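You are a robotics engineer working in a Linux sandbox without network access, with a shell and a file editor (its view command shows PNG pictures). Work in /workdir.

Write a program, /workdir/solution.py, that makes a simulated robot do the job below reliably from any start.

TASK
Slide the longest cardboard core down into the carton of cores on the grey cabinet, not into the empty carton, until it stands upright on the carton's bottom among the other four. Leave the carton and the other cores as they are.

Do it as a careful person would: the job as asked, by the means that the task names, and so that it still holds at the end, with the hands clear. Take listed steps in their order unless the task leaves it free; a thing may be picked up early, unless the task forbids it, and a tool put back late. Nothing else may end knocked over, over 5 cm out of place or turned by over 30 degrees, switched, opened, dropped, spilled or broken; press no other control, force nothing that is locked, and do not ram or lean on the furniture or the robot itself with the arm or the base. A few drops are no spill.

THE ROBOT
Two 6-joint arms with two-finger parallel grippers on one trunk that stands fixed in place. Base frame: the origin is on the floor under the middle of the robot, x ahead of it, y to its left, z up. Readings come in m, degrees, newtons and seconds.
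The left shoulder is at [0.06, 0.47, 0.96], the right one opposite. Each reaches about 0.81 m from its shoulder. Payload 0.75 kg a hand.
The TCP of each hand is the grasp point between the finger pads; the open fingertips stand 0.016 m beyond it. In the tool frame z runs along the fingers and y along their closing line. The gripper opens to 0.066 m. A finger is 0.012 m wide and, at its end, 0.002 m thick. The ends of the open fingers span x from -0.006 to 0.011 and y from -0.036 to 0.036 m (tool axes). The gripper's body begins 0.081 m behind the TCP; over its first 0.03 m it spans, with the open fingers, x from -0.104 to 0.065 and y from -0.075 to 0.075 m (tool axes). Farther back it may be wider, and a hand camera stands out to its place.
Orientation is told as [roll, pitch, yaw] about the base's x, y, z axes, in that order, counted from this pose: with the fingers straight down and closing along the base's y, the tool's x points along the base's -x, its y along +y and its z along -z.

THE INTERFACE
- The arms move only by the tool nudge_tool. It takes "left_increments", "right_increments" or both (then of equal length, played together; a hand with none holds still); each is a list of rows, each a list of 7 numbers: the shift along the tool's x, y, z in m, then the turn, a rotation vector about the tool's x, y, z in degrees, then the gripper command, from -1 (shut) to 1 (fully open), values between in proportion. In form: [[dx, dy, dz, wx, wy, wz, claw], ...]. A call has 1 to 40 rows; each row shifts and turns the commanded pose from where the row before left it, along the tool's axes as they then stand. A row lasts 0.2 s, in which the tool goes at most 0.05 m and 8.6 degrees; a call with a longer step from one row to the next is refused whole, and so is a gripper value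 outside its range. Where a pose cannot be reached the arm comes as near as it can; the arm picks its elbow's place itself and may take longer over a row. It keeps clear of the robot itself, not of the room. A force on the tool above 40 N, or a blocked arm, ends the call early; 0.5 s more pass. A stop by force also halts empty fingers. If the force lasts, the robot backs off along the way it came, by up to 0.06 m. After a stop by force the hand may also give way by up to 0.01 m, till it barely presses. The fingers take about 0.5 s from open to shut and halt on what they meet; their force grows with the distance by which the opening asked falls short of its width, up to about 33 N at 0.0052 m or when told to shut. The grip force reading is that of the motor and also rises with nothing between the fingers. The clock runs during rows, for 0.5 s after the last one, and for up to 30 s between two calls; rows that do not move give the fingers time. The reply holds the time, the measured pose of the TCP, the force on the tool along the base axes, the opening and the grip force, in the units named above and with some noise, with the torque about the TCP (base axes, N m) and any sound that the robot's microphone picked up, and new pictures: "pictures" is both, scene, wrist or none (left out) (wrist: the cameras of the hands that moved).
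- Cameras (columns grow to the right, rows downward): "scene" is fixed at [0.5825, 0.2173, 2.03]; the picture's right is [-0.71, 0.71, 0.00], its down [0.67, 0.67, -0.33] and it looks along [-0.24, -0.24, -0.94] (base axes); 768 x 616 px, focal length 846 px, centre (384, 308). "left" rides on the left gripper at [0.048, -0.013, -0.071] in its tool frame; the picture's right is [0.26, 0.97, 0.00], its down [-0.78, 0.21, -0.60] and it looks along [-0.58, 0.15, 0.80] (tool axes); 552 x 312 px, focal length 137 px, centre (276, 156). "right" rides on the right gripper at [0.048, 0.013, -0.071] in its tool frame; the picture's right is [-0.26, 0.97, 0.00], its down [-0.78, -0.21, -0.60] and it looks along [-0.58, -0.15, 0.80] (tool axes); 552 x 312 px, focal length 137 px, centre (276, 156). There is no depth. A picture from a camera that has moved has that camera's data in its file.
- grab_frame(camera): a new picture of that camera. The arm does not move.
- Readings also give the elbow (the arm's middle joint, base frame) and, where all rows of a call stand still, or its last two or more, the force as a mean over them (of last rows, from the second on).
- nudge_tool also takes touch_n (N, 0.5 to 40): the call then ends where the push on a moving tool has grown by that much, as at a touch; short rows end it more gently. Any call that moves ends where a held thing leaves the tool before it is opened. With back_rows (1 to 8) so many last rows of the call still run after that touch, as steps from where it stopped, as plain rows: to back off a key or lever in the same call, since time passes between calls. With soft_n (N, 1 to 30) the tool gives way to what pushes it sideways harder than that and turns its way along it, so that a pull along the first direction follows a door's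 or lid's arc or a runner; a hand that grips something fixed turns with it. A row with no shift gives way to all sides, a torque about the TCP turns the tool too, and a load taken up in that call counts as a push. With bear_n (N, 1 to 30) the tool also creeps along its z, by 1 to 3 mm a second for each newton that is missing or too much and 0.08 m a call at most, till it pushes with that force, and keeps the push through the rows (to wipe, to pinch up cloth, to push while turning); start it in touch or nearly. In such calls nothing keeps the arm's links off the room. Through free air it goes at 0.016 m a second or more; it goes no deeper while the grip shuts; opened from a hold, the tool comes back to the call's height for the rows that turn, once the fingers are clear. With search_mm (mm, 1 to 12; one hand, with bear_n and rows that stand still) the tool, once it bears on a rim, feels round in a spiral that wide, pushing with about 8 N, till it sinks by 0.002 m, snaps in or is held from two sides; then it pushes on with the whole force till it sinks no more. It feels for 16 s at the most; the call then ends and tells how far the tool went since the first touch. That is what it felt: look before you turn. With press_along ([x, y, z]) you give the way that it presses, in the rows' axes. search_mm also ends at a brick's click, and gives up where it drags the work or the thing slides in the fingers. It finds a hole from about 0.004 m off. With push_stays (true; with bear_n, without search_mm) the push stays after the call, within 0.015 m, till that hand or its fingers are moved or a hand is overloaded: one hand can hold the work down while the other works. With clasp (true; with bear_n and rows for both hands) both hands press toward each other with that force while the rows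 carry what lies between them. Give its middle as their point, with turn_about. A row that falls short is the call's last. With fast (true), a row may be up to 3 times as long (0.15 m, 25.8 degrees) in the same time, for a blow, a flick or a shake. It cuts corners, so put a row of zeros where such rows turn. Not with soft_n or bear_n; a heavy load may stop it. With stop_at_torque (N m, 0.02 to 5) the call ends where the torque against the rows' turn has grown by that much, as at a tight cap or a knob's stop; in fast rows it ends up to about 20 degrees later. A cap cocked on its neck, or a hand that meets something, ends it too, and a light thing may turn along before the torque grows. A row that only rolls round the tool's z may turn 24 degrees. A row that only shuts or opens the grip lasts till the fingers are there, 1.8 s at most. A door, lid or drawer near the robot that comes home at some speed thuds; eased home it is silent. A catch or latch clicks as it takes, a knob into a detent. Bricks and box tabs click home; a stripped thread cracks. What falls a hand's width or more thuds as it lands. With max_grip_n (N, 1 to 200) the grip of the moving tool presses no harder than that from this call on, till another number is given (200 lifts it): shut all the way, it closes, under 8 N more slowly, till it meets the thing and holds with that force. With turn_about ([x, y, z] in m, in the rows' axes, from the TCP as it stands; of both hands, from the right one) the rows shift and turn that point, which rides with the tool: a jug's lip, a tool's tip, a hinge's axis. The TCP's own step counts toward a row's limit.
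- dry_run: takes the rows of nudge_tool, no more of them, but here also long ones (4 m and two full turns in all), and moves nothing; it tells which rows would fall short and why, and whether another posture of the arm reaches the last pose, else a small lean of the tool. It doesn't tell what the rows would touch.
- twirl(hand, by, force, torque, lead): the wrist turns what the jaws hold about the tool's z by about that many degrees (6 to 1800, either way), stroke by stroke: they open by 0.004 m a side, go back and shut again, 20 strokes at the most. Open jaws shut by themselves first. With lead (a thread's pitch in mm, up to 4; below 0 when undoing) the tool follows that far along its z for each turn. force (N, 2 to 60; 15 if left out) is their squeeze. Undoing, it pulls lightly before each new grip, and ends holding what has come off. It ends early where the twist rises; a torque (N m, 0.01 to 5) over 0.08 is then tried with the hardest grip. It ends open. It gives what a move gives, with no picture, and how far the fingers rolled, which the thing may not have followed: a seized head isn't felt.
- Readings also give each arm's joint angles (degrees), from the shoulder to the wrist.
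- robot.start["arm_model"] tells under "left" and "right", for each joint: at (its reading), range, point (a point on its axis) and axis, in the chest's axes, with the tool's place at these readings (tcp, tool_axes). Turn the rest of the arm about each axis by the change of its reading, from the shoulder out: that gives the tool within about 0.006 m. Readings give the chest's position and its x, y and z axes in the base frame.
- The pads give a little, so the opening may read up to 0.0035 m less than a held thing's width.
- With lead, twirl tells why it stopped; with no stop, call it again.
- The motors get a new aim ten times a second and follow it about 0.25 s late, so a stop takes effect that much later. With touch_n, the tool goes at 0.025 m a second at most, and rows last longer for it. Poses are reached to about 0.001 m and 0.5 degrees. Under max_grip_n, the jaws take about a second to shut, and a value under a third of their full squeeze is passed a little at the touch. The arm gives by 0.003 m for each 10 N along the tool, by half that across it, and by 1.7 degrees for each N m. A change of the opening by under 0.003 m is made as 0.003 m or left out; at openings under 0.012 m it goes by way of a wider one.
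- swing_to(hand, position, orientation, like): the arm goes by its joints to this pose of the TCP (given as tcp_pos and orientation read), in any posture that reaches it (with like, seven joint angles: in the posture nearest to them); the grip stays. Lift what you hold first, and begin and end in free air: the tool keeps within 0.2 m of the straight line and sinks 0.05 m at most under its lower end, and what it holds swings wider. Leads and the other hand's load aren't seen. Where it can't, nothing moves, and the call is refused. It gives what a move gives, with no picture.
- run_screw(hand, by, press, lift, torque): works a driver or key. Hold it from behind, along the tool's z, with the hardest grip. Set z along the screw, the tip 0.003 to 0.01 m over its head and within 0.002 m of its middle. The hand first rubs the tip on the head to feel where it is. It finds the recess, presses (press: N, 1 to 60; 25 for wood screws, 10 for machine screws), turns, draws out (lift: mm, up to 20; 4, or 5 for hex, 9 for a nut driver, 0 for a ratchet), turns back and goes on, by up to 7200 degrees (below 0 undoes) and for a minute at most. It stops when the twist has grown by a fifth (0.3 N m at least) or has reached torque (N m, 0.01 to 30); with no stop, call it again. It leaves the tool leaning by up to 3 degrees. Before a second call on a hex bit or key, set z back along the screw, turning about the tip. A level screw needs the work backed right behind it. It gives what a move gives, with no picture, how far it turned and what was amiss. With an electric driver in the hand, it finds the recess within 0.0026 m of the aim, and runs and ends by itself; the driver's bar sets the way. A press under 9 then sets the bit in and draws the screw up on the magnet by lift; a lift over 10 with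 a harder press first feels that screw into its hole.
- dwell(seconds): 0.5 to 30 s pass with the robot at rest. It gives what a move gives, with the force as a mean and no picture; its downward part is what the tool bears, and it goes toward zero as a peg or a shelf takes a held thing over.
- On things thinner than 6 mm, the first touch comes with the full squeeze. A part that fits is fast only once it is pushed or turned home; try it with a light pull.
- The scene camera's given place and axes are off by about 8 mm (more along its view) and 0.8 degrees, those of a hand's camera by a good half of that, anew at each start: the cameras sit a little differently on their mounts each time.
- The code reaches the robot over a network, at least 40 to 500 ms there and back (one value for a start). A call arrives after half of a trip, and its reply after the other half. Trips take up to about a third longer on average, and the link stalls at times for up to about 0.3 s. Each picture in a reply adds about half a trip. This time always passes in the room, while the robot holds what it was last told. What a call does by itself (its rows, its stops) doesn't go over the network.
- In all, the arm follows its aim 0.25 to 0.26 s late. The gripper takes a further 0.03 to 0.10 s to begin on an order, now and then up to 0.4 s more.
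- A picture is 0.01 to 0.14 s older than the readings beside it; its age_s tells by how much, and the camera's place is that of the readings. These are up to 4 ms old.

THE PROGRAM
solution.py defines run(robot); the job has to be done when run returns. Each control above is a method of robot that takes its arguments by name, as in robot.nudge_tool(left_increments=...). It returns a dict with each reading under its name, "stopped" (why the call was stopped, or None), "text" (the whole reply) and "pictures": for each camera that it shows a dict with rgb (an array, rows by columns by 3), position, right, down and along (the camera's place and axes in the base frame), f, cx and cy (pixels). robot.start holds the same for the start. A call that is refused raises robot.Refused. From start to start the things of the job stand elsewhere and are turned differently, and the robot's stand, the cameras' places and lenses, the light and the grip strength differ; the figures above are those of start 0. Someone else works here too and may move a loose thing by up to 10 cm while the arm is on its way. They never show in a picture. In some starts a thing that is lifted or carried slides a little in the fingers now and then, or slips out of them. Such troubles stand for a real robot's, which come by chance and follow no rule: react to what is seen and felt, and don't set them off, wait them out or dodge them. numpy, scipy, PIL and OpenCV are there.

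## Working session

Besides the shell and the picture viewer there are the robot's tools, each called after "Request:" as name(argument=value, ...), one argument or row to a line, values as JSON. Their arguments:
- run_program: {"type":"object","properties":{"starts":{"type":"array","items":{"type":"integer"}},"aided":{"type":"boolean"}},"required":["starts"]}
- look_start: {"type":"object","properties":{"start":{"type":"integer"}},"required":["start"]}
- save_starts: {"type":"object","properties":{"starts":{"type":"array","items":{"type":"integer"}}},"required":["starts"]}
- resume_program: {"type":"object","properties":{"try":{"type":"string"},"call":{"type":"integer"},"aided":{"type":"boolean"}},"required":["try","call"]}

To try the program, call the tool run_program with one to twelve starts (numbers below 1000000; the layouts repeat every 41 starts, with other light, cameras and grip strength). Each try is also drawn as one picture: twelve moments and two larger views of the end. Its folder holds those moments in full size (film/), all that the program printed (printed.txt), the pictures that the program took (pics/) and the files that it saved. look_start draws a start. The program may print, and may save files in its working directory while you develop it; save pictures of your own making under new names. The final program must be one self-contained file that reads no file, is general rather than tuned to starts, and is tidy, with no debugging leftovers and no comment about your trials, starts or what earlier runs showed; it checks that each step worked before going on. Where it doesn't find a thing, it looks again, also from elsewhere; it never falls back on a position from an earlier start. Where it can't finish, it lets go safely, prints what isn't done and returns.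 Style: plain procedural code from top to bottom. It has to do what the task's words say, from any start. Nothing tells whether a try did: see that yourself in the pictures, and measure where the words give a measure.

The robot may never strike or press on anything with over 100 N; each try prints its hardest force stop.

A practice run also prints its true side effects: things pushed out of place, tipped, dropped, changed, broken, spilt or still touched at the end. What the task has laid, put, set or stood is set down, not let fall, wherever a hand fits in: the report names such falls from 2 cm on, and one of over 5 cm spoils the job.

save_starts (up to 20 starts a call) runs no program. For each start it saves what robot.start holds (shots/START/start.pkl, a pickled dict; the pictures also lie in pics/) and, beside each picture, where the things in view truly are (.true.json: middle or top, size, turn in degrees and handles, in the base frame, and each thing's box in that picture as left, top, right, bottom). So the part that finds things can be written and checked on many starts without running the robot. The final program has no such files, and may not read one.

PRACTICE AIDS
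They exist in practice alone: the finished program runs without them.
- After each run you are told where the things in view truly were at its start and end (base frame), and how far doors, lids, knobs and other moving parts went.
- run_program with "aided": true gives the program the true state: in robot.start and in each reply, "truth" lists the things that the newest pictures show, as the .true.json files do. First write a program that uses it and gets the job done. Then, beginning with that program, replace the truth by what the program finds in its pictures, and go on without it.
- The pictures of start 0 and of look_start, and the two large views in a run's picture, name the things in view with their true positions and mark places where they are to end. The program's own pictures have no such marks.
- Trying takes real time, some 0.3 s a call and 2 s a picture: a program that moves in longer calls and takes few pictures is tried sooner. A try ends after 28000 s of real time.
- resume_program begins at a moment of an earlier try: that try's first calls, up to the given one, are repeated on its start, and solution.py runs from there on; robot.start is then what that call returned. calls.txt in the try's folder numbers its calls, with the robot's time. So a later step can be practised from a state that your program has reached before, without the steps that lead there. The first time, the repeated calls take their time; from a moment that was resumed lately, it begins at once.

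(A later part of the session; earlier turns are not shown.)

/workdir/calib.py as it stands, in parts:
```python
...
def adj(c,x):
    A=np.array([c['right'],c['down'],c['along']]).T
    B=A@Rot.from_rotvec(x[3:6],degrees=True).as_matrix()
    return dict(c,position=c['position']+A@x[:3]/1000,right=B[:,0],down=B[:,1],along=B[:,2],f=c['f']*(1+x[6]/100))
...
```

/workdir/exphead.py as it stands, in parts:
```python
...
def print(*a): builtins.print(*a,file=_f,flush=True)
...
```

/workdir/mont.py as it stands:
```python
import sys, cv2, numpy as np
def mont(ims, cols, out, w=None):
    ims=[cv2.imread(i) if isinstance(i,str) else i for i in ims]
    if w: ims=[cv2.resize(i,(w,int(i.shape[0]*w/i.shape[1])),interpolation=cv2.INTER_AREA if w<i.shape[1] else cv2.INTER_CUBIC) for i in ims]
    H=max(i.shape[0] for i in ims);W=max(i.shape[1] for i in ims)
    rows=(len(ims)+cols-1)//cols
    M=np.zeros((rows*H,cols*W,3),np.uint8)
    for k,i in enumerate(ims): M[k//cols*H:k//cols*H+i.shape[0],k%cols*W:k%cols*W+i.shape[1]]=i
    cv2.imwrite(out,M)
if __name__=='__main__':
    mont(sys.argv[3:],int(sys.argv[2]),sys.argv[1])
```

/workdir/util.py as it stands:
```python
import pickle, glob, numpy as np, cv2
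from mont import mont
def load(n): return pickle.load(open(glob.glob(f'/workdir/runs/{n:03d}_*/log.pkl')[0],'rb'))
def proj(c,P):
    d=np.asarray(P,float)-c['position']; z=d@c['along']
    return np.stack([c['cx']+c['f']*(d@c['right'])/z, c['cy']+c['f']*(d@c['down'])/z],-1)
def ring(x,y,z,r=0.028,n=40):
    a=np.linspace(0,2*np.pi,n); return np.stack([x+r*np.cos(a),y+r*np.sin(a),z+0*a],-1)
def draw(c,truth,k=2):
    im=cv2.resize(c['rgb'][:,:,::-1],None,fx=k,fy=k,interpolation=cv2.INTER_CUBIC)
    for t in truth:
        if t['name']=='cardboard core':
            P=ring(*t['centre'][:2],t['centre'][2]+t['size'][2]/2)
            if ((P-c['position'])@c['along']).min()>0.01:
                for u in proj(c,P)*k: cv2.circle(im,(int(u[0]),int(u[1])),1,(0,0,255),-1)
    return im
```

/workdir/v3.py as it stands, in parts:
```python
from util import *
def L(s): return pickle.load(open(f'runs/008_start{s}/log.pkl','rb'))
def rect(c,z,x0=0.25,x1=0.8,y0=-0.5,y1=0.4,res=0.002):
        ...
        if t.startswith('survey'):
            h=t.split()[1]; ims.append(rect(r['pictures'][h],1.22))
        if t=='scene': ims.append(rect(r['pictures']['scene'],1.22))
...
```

View /workdir/viz/a.png

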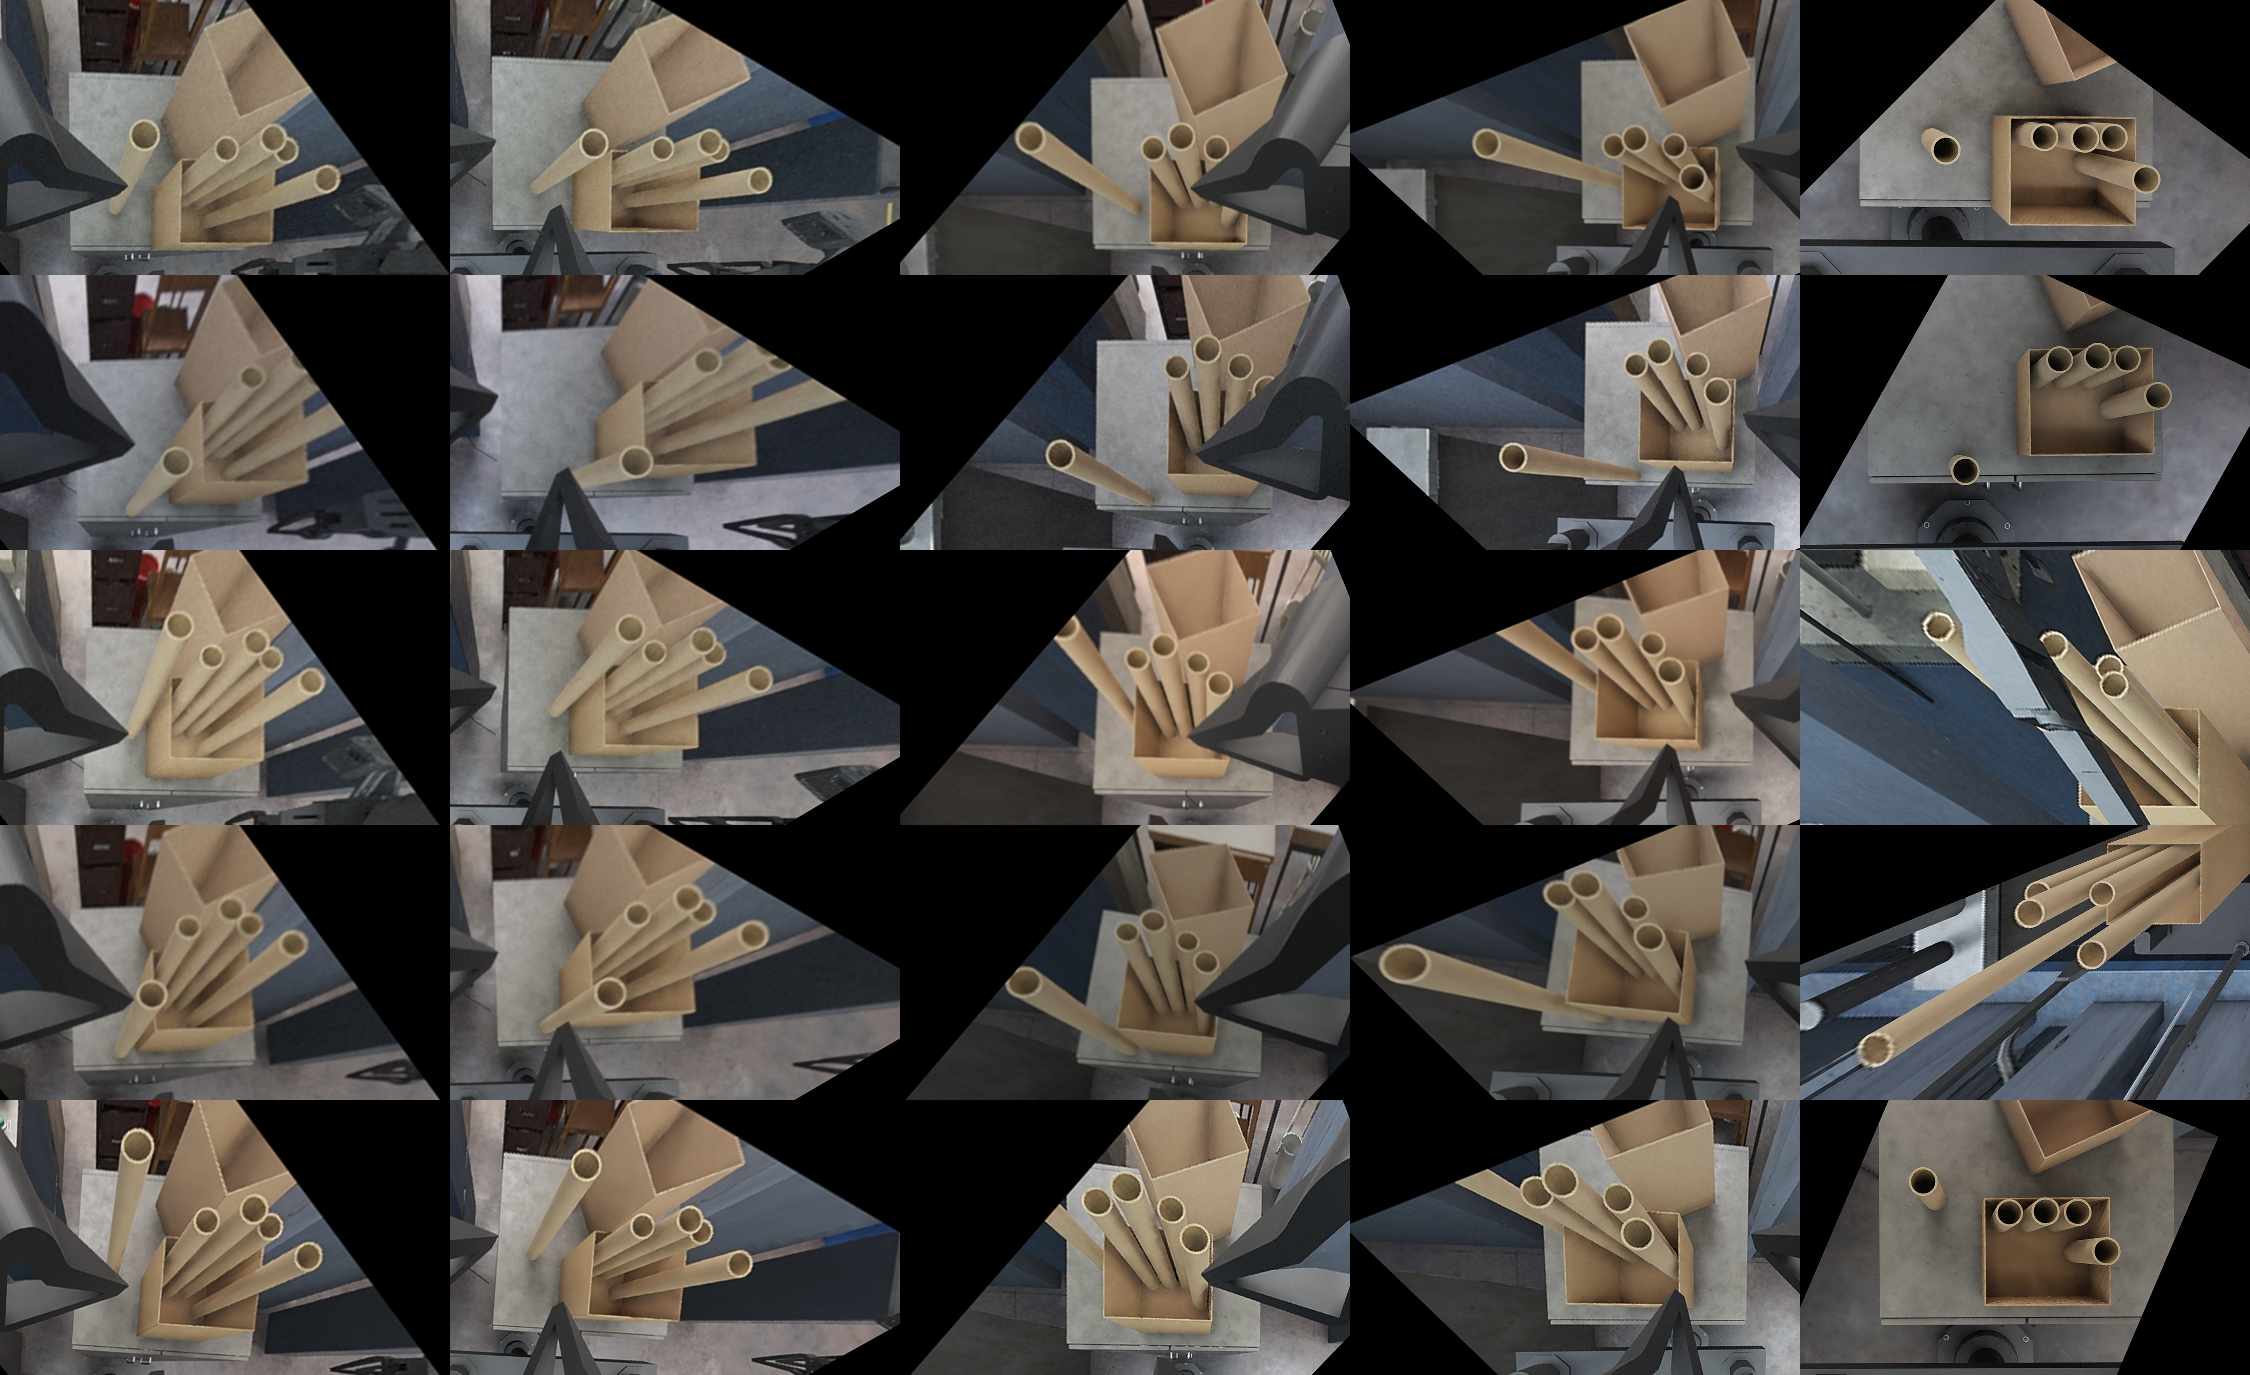

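```bash
cd /workdir && cat > vis.py <<'E'
import numpy as np, cv2
from scipy.optimize import minimize, least_squares
from scipy.ndimage import maximum_filter
from scipy.spatial.transform import Rotation as Rot
RADIUS, WALL = 0.028, 0.004
def project(cam, points):
    d = np.asarray(points) - cam['position']
    depth = np.maximum(d @ cam['along'], 1e-4)
    return np.stack([cam['cx'] + cam['f'] * (d @ cam['right']) / depth, cam['cy'] + cam['f'] * (d @ cam['down']) / depth], -1)
def sample(image, uv):
    flat = np.clip(uv, -1e4, 1e4).reshape(-1, 2).astype(np.float32) - 0.5
    pad = -len(flat) % 1024
    flat = np.vstack([flat, np.zeros((pad, 2), np.float32)]).reshape(-1, 1024, 2)
    out = cv2.remap(image, flat, None, cv2.INTER_LINEAR, borderValue=(np.nan,) * 4)
    return out.reshape(-1, *image.shape[2:])[:flat.shape[0] * 1024 - pad].reshape(uv.shape[:-1] + image.shape[2:])
def tones(cam):
    g = np.log(cam['rgb'].astype(np.float32) + 12)
    return np.dstack([g.mean(2), g[..., 0] - g[..., 2], g[..., 1] - 0.5 * (g[..., 0] + g[..., 2])])
def ring_score(inner, mid, outer):
    step = np.clip((mid[..., 0] - inner[..., 0]) / 0.25, -1, 1)
    edge = np.clip((np.abs(mid[..., 0] - outer[..., 0]) + np.abs(mid[..., 1] - outer[..., 1])) / 0.15, 0, 1)
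    warm = np.clip((np.minimum(mid[..., 1], inner[..., 1] + 0.15) - 0.05) / 0.15, 0, 1)
    return np.nan_to_num(step * (0.5 + 0.5 * edge) * warm)
def find_rings(cam, level=1.22, res=0.002, least=0.42):
    tone = tones(cam)
    X, Y = np.meshgrid(np.arange(0.15, 0.95, res), np.arange(-0.65, 0.65, res), indexing='ij')
    flat = sample(tone, project(cam, np.dstack([X, Y, 0 * X + level])))
    m = 22
    def at(dx, dy):
        i, j = m + int(round(dx / res)), m + int(round(dy / res))
        return flat[i:i - 2 * m, j:j - 2 * m]
    scales = (0.84, 0.92, 1.0, 1.08, 1.17)
    angles = np.linspace(0, 2 * np.pi, 20, endpoint=False)
    maps = np.array([sum(ring_score(*[at(r * k * np.cos(a), r * k * np.sin(a)) for r in (0.0195, 0.026, 0.0325)]) for a in angles) / 20 for k in scales])
    best = maps.max(0)
    found = []
    for i, j in np.argwhere((best == maximum_filter(best, 11)) & (best > least)):
        found.append((best[i, j], X[i + m, j + m], Y[i + m, j + m], scales[maps[:, i, j].argmax()]))
    return found
E
cat > v4.py <<'E'
from util import *
from vis import *
import time
def L(s): return pickle.load(open(f'runs/008_start{s}/log.pkl','rb'))
def rect(c,z,x0=0.25,x1=0.8,y0=-0.5,y1=0.4,res=0.002):
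    X,Y=np.meshgrid(np.arange(x1,x0,-res),np.arange(y1,y0,-res),indexing='ij')
    P=np.stack([X,Y,X*0+z],-1); u=project(c,P).astype(np.float32)-.5
    return cv2.remap(c['rgb'][:,:,::-1],u[...,0],u[...,1],cv2.INTER_CUBIC)
ims=[]
for s in (0,3,5,6,8):
    for t,r in L(s)[:22]:
        if t.startswith('survey') or t=='scene':
            c=r['pictures'][t.split()[-1]]; im=rect(c,1.22); t0=time.time()
            for sc,x,y,k in find_rings(c):
                p=(int((.4-y)/.002),int((.8-x)/.002)); cv2.circle(im,p,int(14*k),(0,0,255),1); cv2.putText(im,'%.2f'%sc,(p[0]-12,p[1]-16),0,.4,(0,255,0))
            ims.append(im)
print(time.time()-t0)
mont(ims,5,'viz/a.png')
E
python v4.py
```

```text
0.21439552307128906
```

View /workdir/viz/a.png

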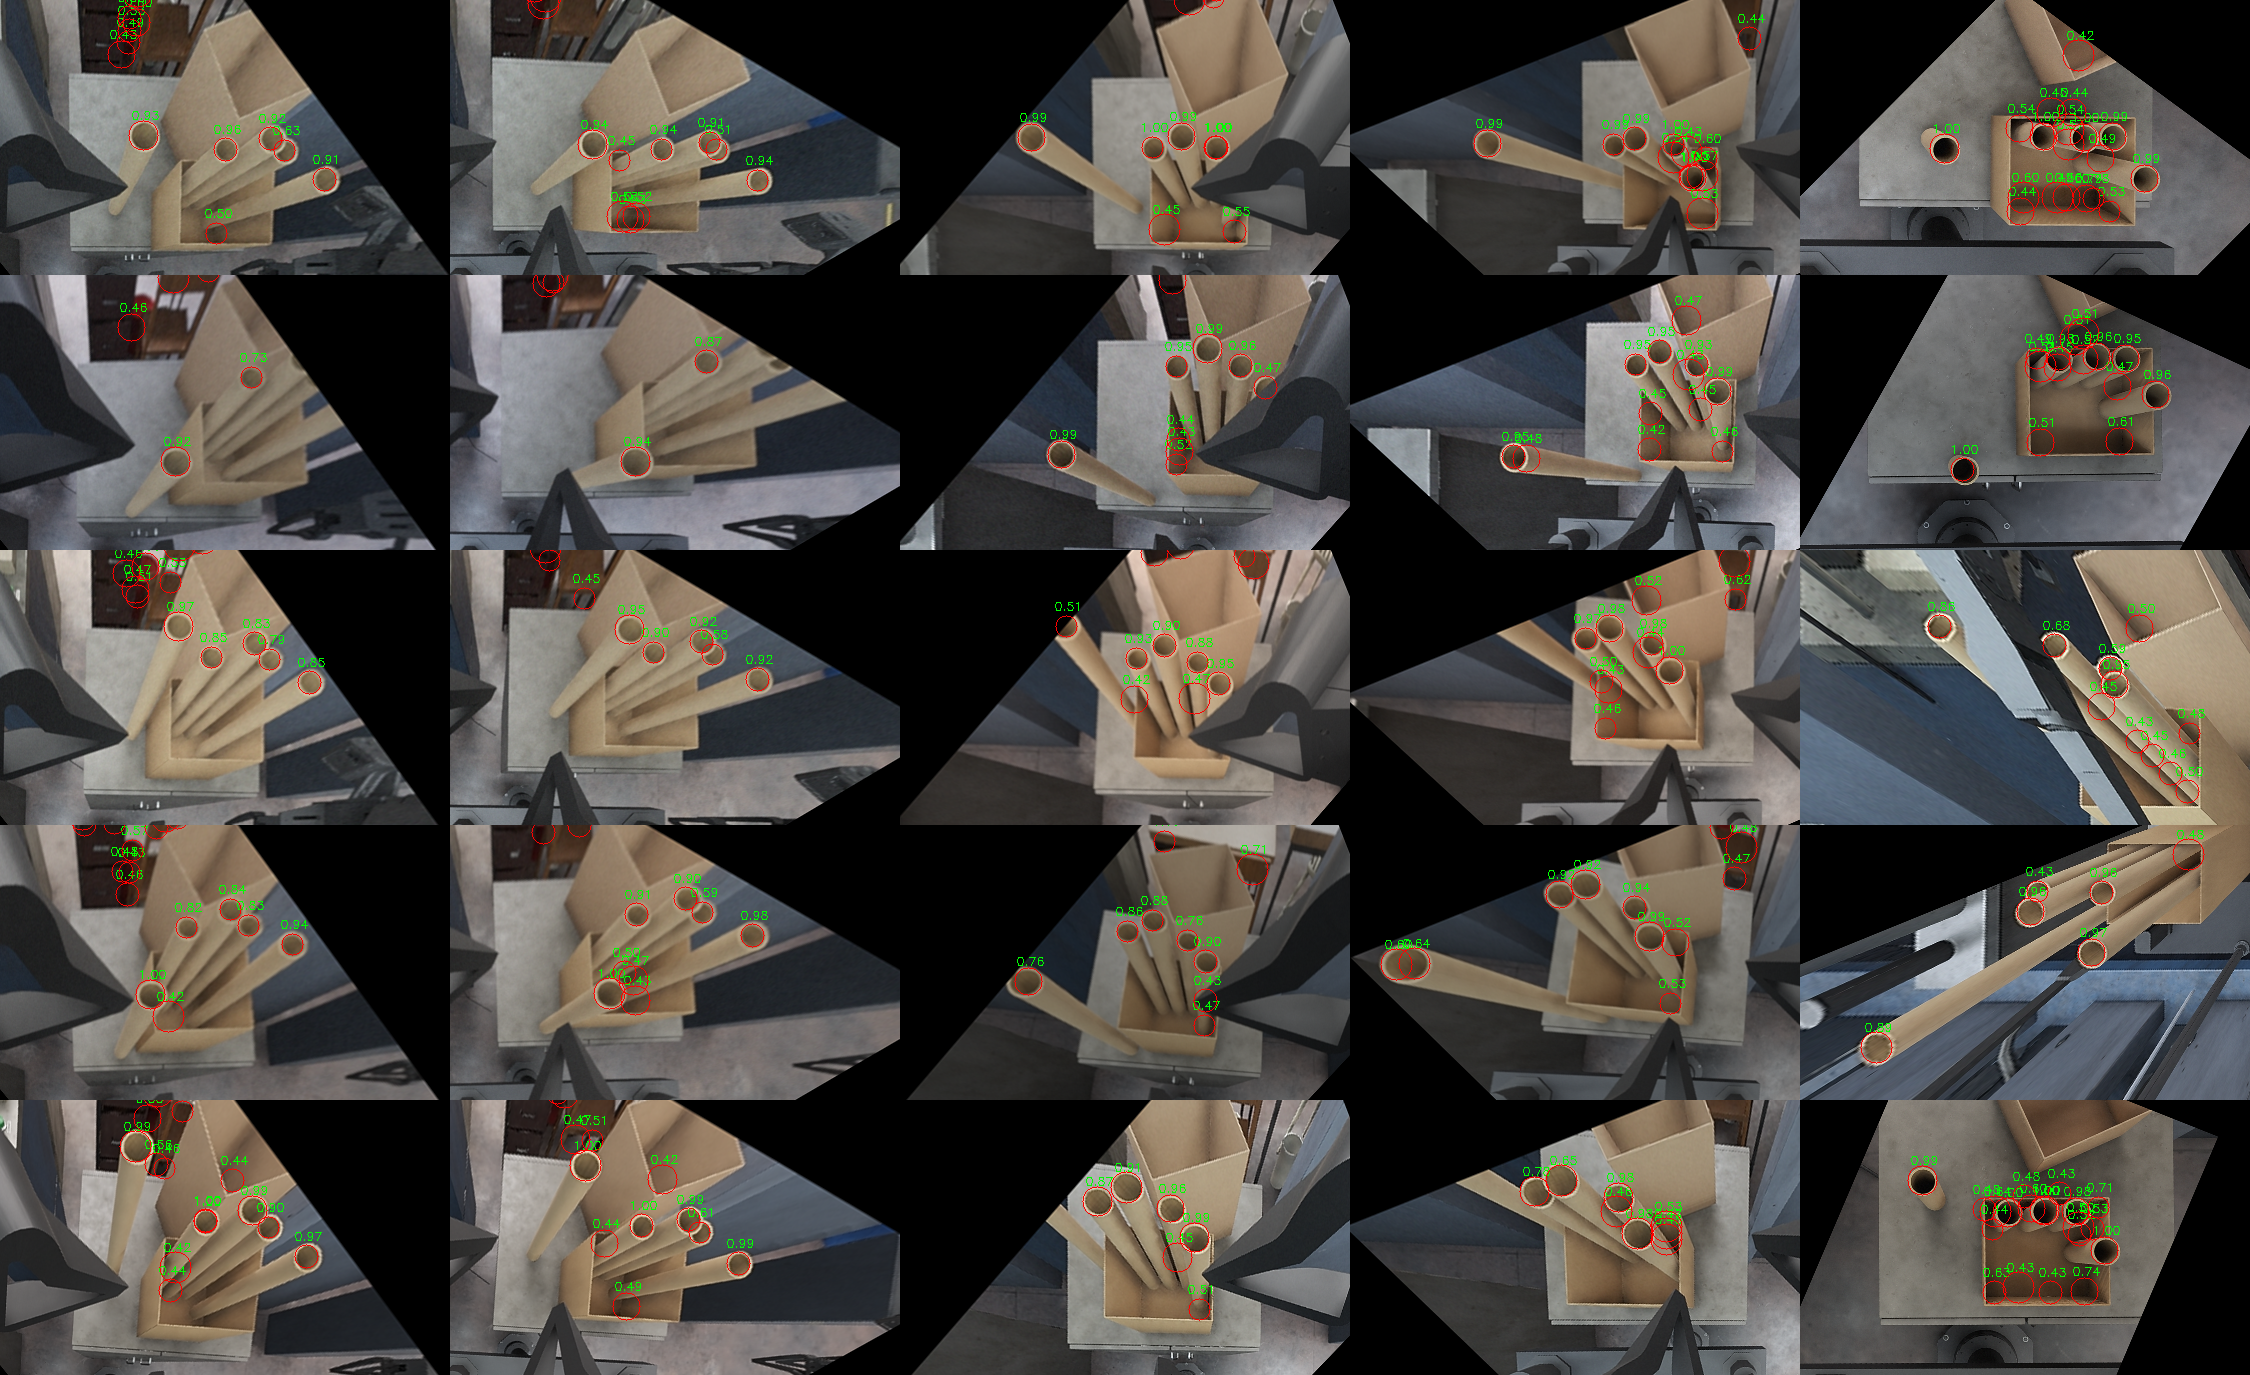

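```bash
cd /workdir && cat >> vis.py <<'E'
TURN = np.linspace(0, 2 * np.pi, 32, endpoint=False)
CIRCLE = np.c_[np.cos(TURN), np.sin(TURN), 0 * TURN]
def refine_ring(cam, tone, centre):
    ray = centre - cam['position']; dist = np.linalg.norm(ray)
    def place(v): return cam['position'] + (ray + (v[0] * cam['right'] + v[1] * cam['down']) * dist / cam['f']) * (1 + 0.1 * v[2])
    def cost(v):
        t = sample(tone, project(cam, place(v) + CIRCLE * np.array([0.0215, 0.026, 0.0305])[:, None, None]))[..., 0]
        return -np.nan_to_num(np.tanh((t[1] - t[0]) / 0.5) + 0.6 * np.tanh(np.abs(t[1] - t[2]) / 0.5)).mean()
    fit = minimize(cost, np.zeros(3), method='Nelder-Mead', options=dict(initial_simplex=np.vstack([np.zeros(3), np.diag([1, 1, 0.5])]), xatol=0.03, fatol=1e-3))
    return place(fit.x)
def rings(cam, level=1.22, least=0.7):
    tone = tones(cam); out = []
    for sc, x, y, k in sorted(find_rings(cam, level, least=least), reverse=True):
        p = refine_ring(cam, tone, cam['position'] + (np.array([x, y, level]) - cam['position']) / k)
        if all(np.linalg.norm(project(cam, p) - project(cam, q)) > 4 for _, q in out): out.append((sc, p))
    return out
E
cat > data.py <<'E'
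import pickle, json, numpy as np
def L(s): return pickle.load(open(f'/workdir/runs/008_start{s}/log.pkl','rb'))
def truth_tops(log):
    t=log[0][1]['truth']
    core=[a for a in t if a['name']=='cardboard core' and a['size'][2]>.28][0]['centre']
    c=min([a for a in t if a['name']=='cardboard core' and abs(a['size'][2]-.265)<.001],key=lambda a:a['centre'][1])['centre']
    box=np.array([c[0],c[1]+.1])
    return box,np.array([[*core[:2],1.24]]+[[box[0]+u,box[1]+v,.954+l] for u,v,l in ((0,-.1,.265),(.08,-.05,.24),(.08,.02,.265),(.08,.09,.24))])
E
cat > v5.py <<'E'
from vis import *
from data import *
from calib import adj
from scipy.optimize import linear_sum_assignment as lsa
np.set_printoptions(precision=1,suppress=True,linewidth=200)
for s in (0,1,3,4,5,6,7,8):
    log=L(s); box,T=truth_tops(log)
    for t,r in log[:22]:
        if t.startswith('survey') or t=='scene':
            c=r['pictures'][t.split()[-1]]
            D=np.array([p for sc,p in rings(c,least=.75)])
            if len(D)<3: continue
            u=project(c,D); U=project(c,T)
            d=np.linalg.norm(u[:,None]-U,axis=2); i,j=lsa(np.minimum(d,40)**2); ok=d[i,j]<40; i,j=i[ok],j[ok]
            dep=(D[i]-c['position'])@c['along']
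            def res(x):
                c2=adj(c,np.r_[x,0]); return np.r_[(project(c2,T[j])-u[i]).ravel()/.5,((T[j]-c2['position'])@c2['along']/dep-1)/.04,x[:3]/8,x[3:]/3]
            f=least_squares(res,np.zeros(6),loss='soft_l1')
            print(s,t.ljust(13),len(i),'raw px',d[i,j].mean().round(1),'fit',f.x,'res',np.abs(f.fun[:2*len(i)]*.5).mean().round(2),'dep%',f.fun[2*len(i):3*len(i)]*4)
E
python v5.py
```

```text
0 survey left   4 raw px 4.8 fit [-1.1 -2.4 -4.3 -0.1  2.3 -0.8] res 0.16 dep% [-6.3  0.7 -8.2 -0.8]
0 survey left   4 raw px 11.5 fit [-0.3 -2.  -5.4 -0.2  2.2 -0.8] res 0.11 dep% [-8.  -2.4 -0.5 -9.4]
0 survey right  4 raw px 3.6 fit [-2.3  3.6 -2.   0.2 -0.9 -0.2] res 0.12 dep% [-12.    1.3  -4.2  -3.8]
0 survey right  5 raw px 6.3 fit [ -0.8   2.9 -10.4  -0.2  -0.9  -0. ] res 0.18 dep% [  1.4  -4.7  -2.3 -12.1  -2.5]
0 scene         5 raw px 7.5 fit [-6.6 -5.6 11.9 -0.5  0.7 -0.6] res 0.44 dep% [ 0.8  3.6  0.  -0.2  4. ]
1 survey left   3 raw px 9.0 fit [-0.2  8.2 -5.1  1.3  2.8  0.9] res 0.06 dep% [-4.1 -0.3 -3.1]
1 survey left   4 raw px 16.4 fit [-1.6  7.5 -1.8  1.3  2.9  0.8] res 5.12 dep% [-2.2 -6.7 -5.3  0.9]
1 survey right  4 raw px 4.0 fit [-0.2 -2.4 -1.4 -0.5  0.6 -1.9] res 0.06 dep% [-0.7 -0.4 -1.5 -2.9]
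1 survey right  5 raw px 4.5 fit [-4.6 -1.2 -0.  -0.4  0.9 -1.8] res 0.22 dep% [-2.4  0.9 -6.1  0.9 -6.5]
1 scene         5 raw px 11.4 fit [  9.4 -12.2   9.9  -0.1  -0.6   0.3] res 0.29 dep% [ 4.5  4.3 -0.1  0.5  1.5]
3 survey right  4 raw px 8.9 fit [-2.8  9.5 -2.2  1.  -1.8 -1.3] res 0.09 dep% [-0.5 -5.6 -2.5 -6.1]
3 survey right  5 raw px 10.5 fit [-2.5  4.9 -1.8  0.2 -2.1 -1.2] res 0.17 dep% [ -0.2  -3.5  -7.3 -10.   -4.8]
3 scene         5 raw px 8.6 fit [ -3.8 -14.6   0.8  -0.6  -0.2   0.3] res 0.53 dep% [-7.8 -0.2  0.  -0.6  3.5]
4 survey left   5 raw px 7.5 fit [-7.2  6.   0.3 -1.3 -0.8  2.6] res 0.15 dep% [ 1.2  1.1  1.6 -3.6  1.3]
4 survey left   4 raw px 14.3 fit [-3.6  4.1  4.5 -1.5 -0.4  2.8] res 0.05 dep% [0.9 2.1 1.9 2.6]
4 survey right  4 raw px 7.8 fit [-4.3  1.  -1.4 -0.   3.1  0.1] res 0.17 dep% [-5.5 -5.3  0.5 -2.4]
4 survey right  5 raw px 10.2 fit [-5.   4.8 -0.3  0.3  2.8 -0.2] res 0.13 dep% [-0.6  0.5  0.1 -3.6  1.7]
4 scene         5 raw px 8.3 fit [  0.4   3.7 -10.6  -0.2  -0.1   0.5] res 0.26 dep% [-5.2 -5.5 -5.8  1.  -1.2]
5 survey left   5 raw px 6.8 fit [ 3.5 -1.3 -4.4  1.  -0.1 -1.1] res 0.14 dep% [ -1.3 -10.9  -1.   -8.1  -4.4]
5 survey left   4 raw px 7.2 fit [ 3.1 -0.1 -6.6  0.7 -0.2 -1. ] res 0.1 dep% [-1.6 -3.2 -3.6 -5.8]
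5 survey right  4 raw px 11.2 fit [-3.5  0.6 -6.7 -0.3  3.2 -1.1] res 0.05 dep% [ -2.2 -15.5 -14.6 -14.5]
5 survey right  4 raw px 5.0 fit [-1.6  1.6 -5.2 -0.4  3.  -1.5] res 0.12 dep% [  0.3 -12.6  -9.1 -11.6]
6 survey left   5 raw px 4.7 fit [ 4.1  3.1 -1.8  0.8 -1.1  2. ] res 0.1 dep% [ -0.8 -18.4 -15.6 -18.7 -16.4]
6 survey left   4 raw px 4.8 fit [ 2.6  4.1  0.   0.7 -0.7  2.1] res 0.08 dep% [  0.4 -15.2 -15.7 -14.9]
6 survey right  5 raw px 12.3 fit [-9.9  3.9  1.1  0.5  5.2 -5.7] res 0.19 dep% [ -7.8 -12.  -13.2 -14.8 -15.5]
6 survey right  4 raw px 12.1 fit [-10.5   2.8   1.2  -0.1   4.9  -5.7] res 0.18 dep% [-0.5 -4.3 -3.  -2.1]
6 scene         4 raw px 8.6 fit [ 2.1  5.3  3.2 -0.2  0.1 -0.1] res 0.1 dep% [ 0.7  0.7  1.9 -0. ]
7 survey left   4 raw px 1.1 fit [ 4.3  0.4 -2.1  0.  -0.5 -0.7] res 0.11 dep% [-14.1 -16.  -14.1 -16.1]
7 survey left   4 raw px 1.5 fit [ 7.7  0.3 -7.7 -0.5 -1.3 -1. ] res 0.1 dep% [ -9.4 -13.2 -12.9  -6. ]
7 survey right  4 raw px 3.9 fit [-6.   3.1 -3.4  1.6 -2.9  5.2] res 0.14 dep% [-8.1 -8.6 -3.  -1.5]
7 survey right  4 raw px 18.8 fit [ 2.4  3.3 -4.8  1.1 -2.8  4.6] res 0.19 dep% [ -1.2 -11.3  -4.6 -15.1]
7 scene         5 raw px 10.7 fit [-12.3  -3.2  21.5   0.5   0.   -0.6] res 0.48 dep% [-17.7  -1.6  -0.2  -0.9  -0.4]
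8 survey left   5 raw px 9.6 fit [-1.6 -5.   3.7 -0.5  0.7 -4.5] res 0.1 dep% [ 1.2  3.4 -2.  -8.4 -6.7]
8 survey left   4 raw px 9.3 fit [-3.5 -4.5  0.7 -0.6  1.1 -4.1] res 2.08 dep% [-0.9  0.6 -2.2  8.9]
8 survey right  4 raw px 13.8 fit [-0.2 -3.4  9.7 -3.9  2.3 -0.9] res 0.13 dep% [1.2 0.9 2.7 2.8]
8 survey right  3 raw px 22.4 fit [-9.1 -4.1 19.3 -2.6  3.9 -1.6] res 0.09 dep% [  2.9   2.6 -10. ]
8 scene         5 raw px 12.9 fit [ 0.7 -4.3  4.7 -0.9 -0.7 -0.1] res 0.37 dep% [ 0.3  0.1 -4.4 -3.3 -0.8]
```

```bash
cd /workdir && cat > v6.py <<'E'
from data import *
from mont import mont
import cv2
def pics(log,h,kind):
    out=[]
    for t,r in log:
        c=r.get('pictures',{}).get(h)
        if c is None or h+'_grip_width' not in r: continue
        w=r[h+'_grip_width']
        if (kind=='open' and w>.0655) or (kind=='half' and t.startswith('half')) or (kind=='closed' and t.startswith('closed')): out.append((c,w))
        if t.startswith('near'): break
    return out
def emap(cs):
    E=[]
    for c,w in cs:
        g=np.log(c['rgb'].astype(np.float32).mean(2)+8); g=cv2.GaussianBlur(g,(0,0),.7)
        m=np.hypot(cv2.Sobel(g,-1,1,0),cv2.Sobel(g,-1,0,1))/8; E.append(np.minimum(m/.06,1))
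    return np.mean(E,0)
if __name__=='__main__':
    log=L(0); ims=[]
    for k in ('open','half','closed'):
        cs=pics(log,'right',k); print(k,[w for c,w in cs])
        a=np.mean([np.log(c['rgb'].astype(np.float32)+8) for c,w in cs],0)[:,:,::-1]; a=np.clip((a-2.7)/2.3,0,1)*255
        ims.append(cv2.resize(a.astype(np.uint8)[80:],None,fx=3,fy=3,interpolation=cv2.INTER_CUBIC))
    mont(ims,1,'viz/a.png')
E
python v6.py
```

```text
open [0.0659, 0.0659, 0.0659, 0.0659, 0.0659]
half [0.0329, 0.0329]
closed [0.0, 0.0]
```

View /workdir/viz/a.png

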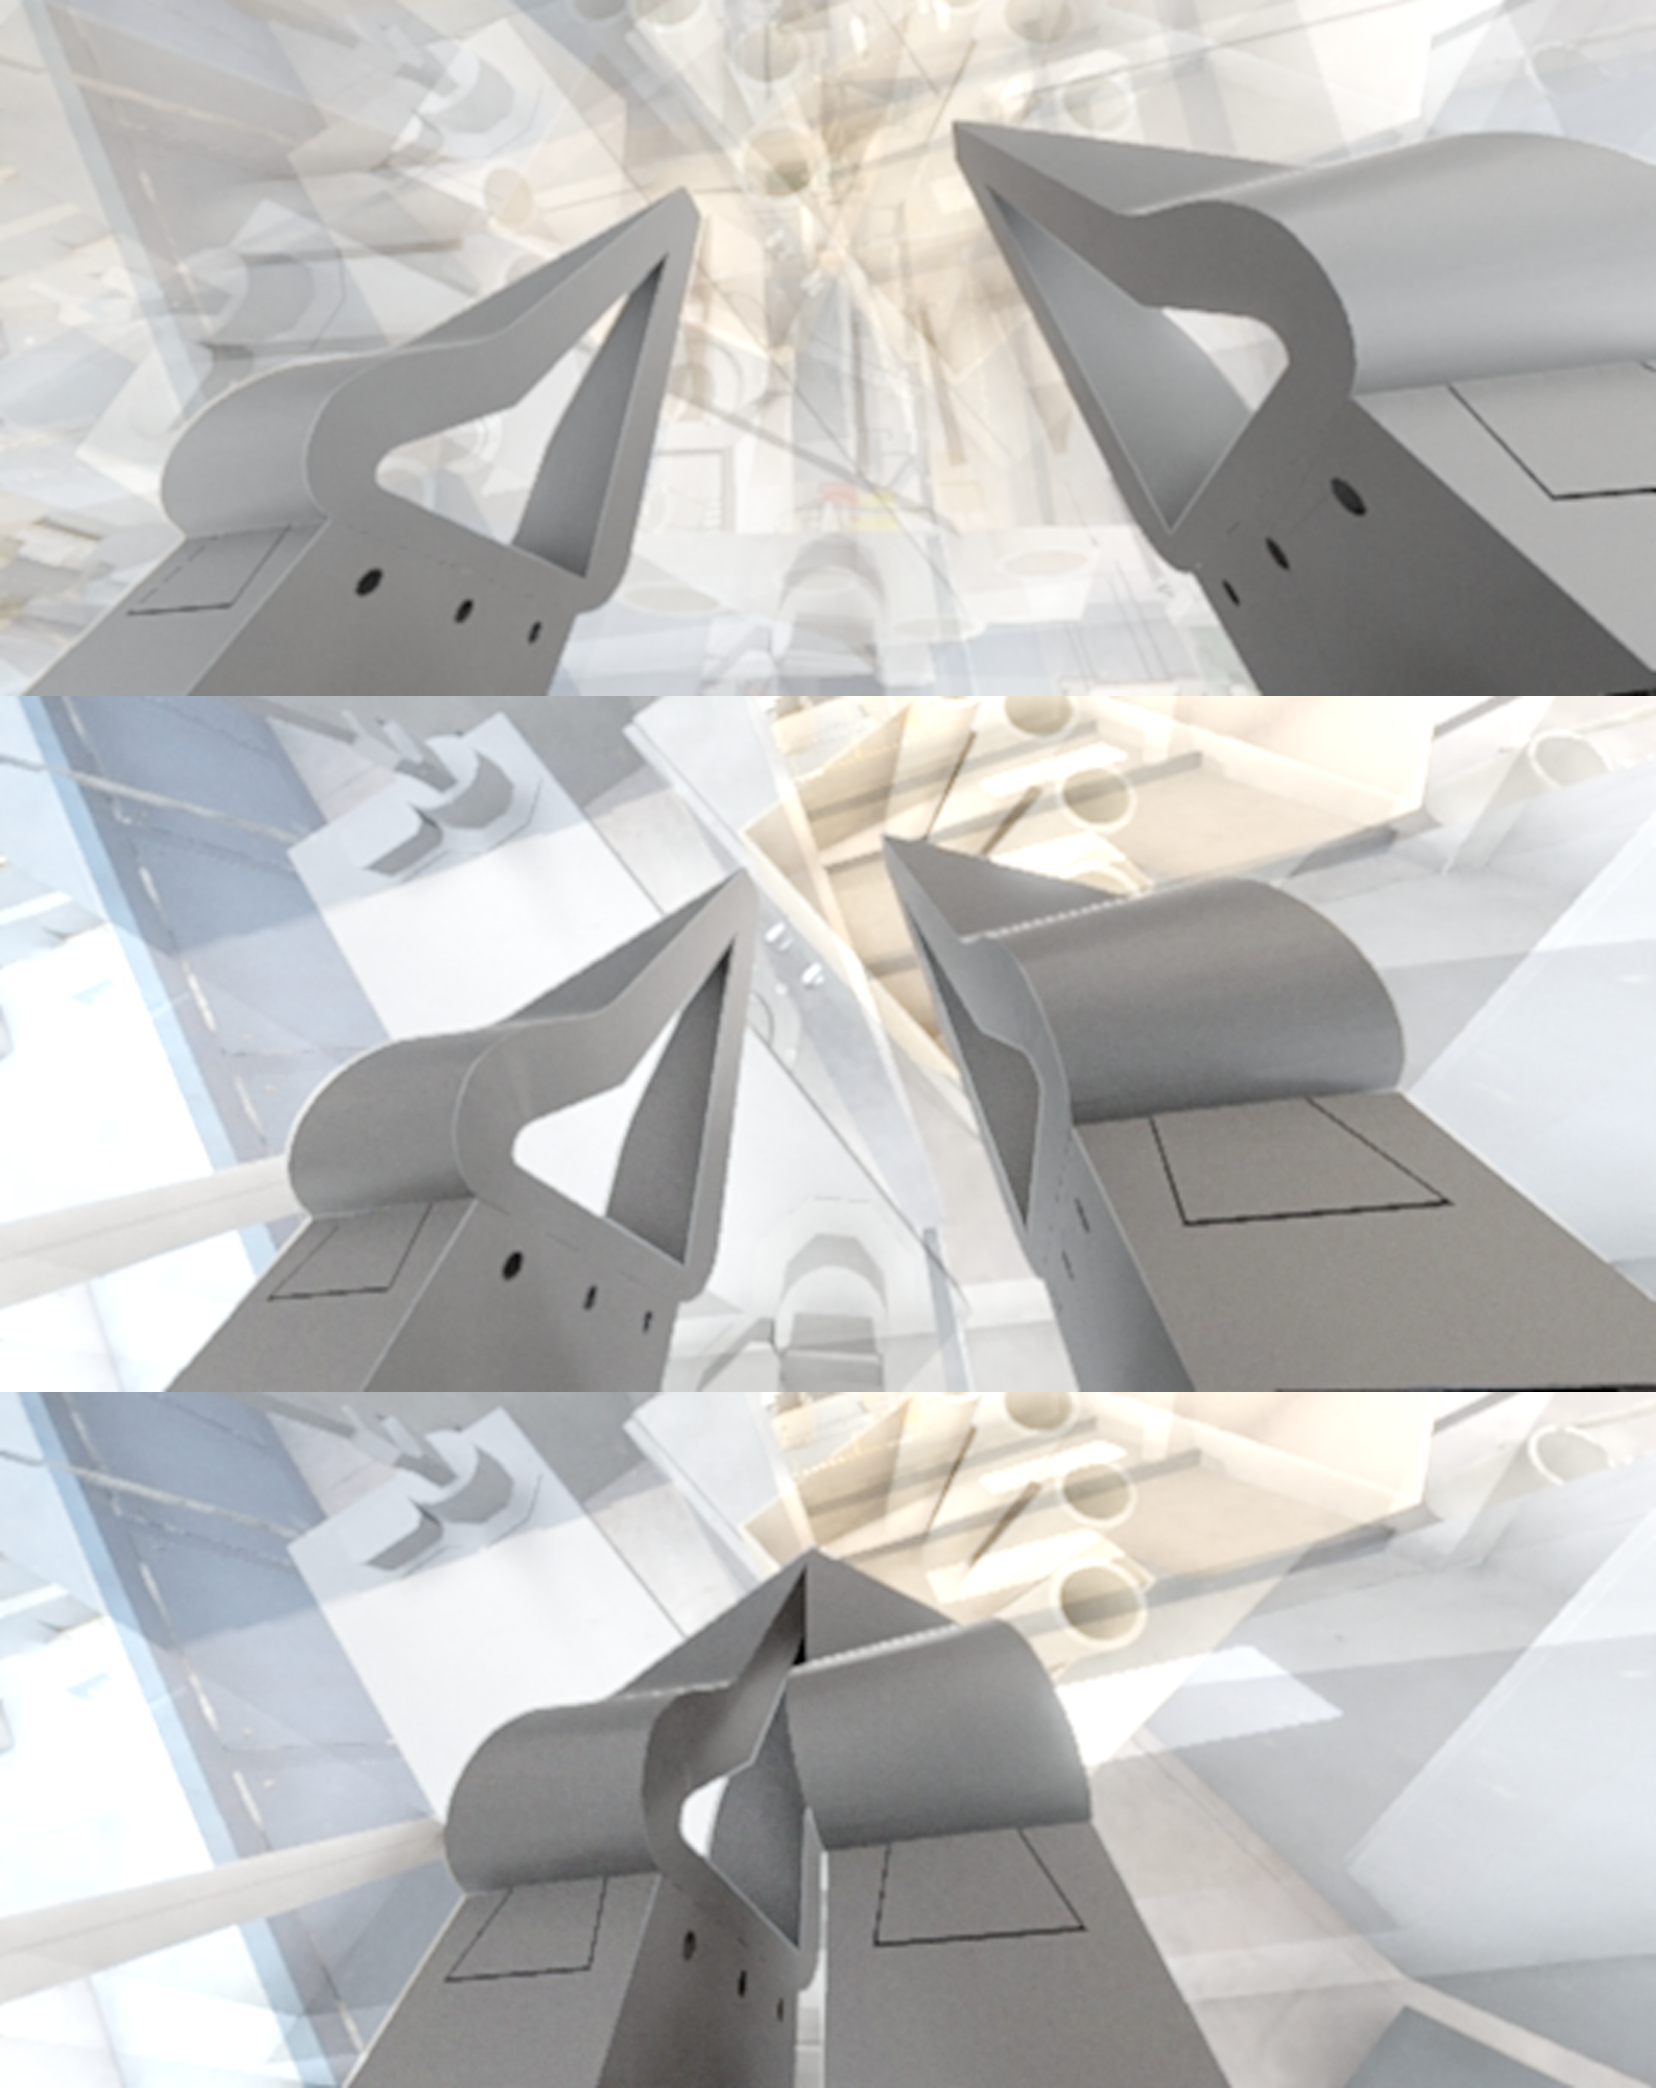

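```bash
cd /workdir && cat > v7.py <<'E'
from data import *
from mont import mont
import cv2
ims=[]
for s in (0,3,6):
  for t,r in L(s)[20:]:
    h=t.split()[-1]
    if h in r.get('pictures',{}) and t.split()[0] in('pre','near','in','shut','leg0','leg1','leg2','leg3','leg5','back'):
        im=r['pictures'][h]['rgb'][::-1,::-1,::-1].copy(); cv2.putText(im,f'{s} {t}',(5,300),0,.6,(0,255,0),2); ims.append(im)
print(len(ims))
mont(ims[:24],4,'viz/a.png')
E
python v7.py
```

```text
36
```

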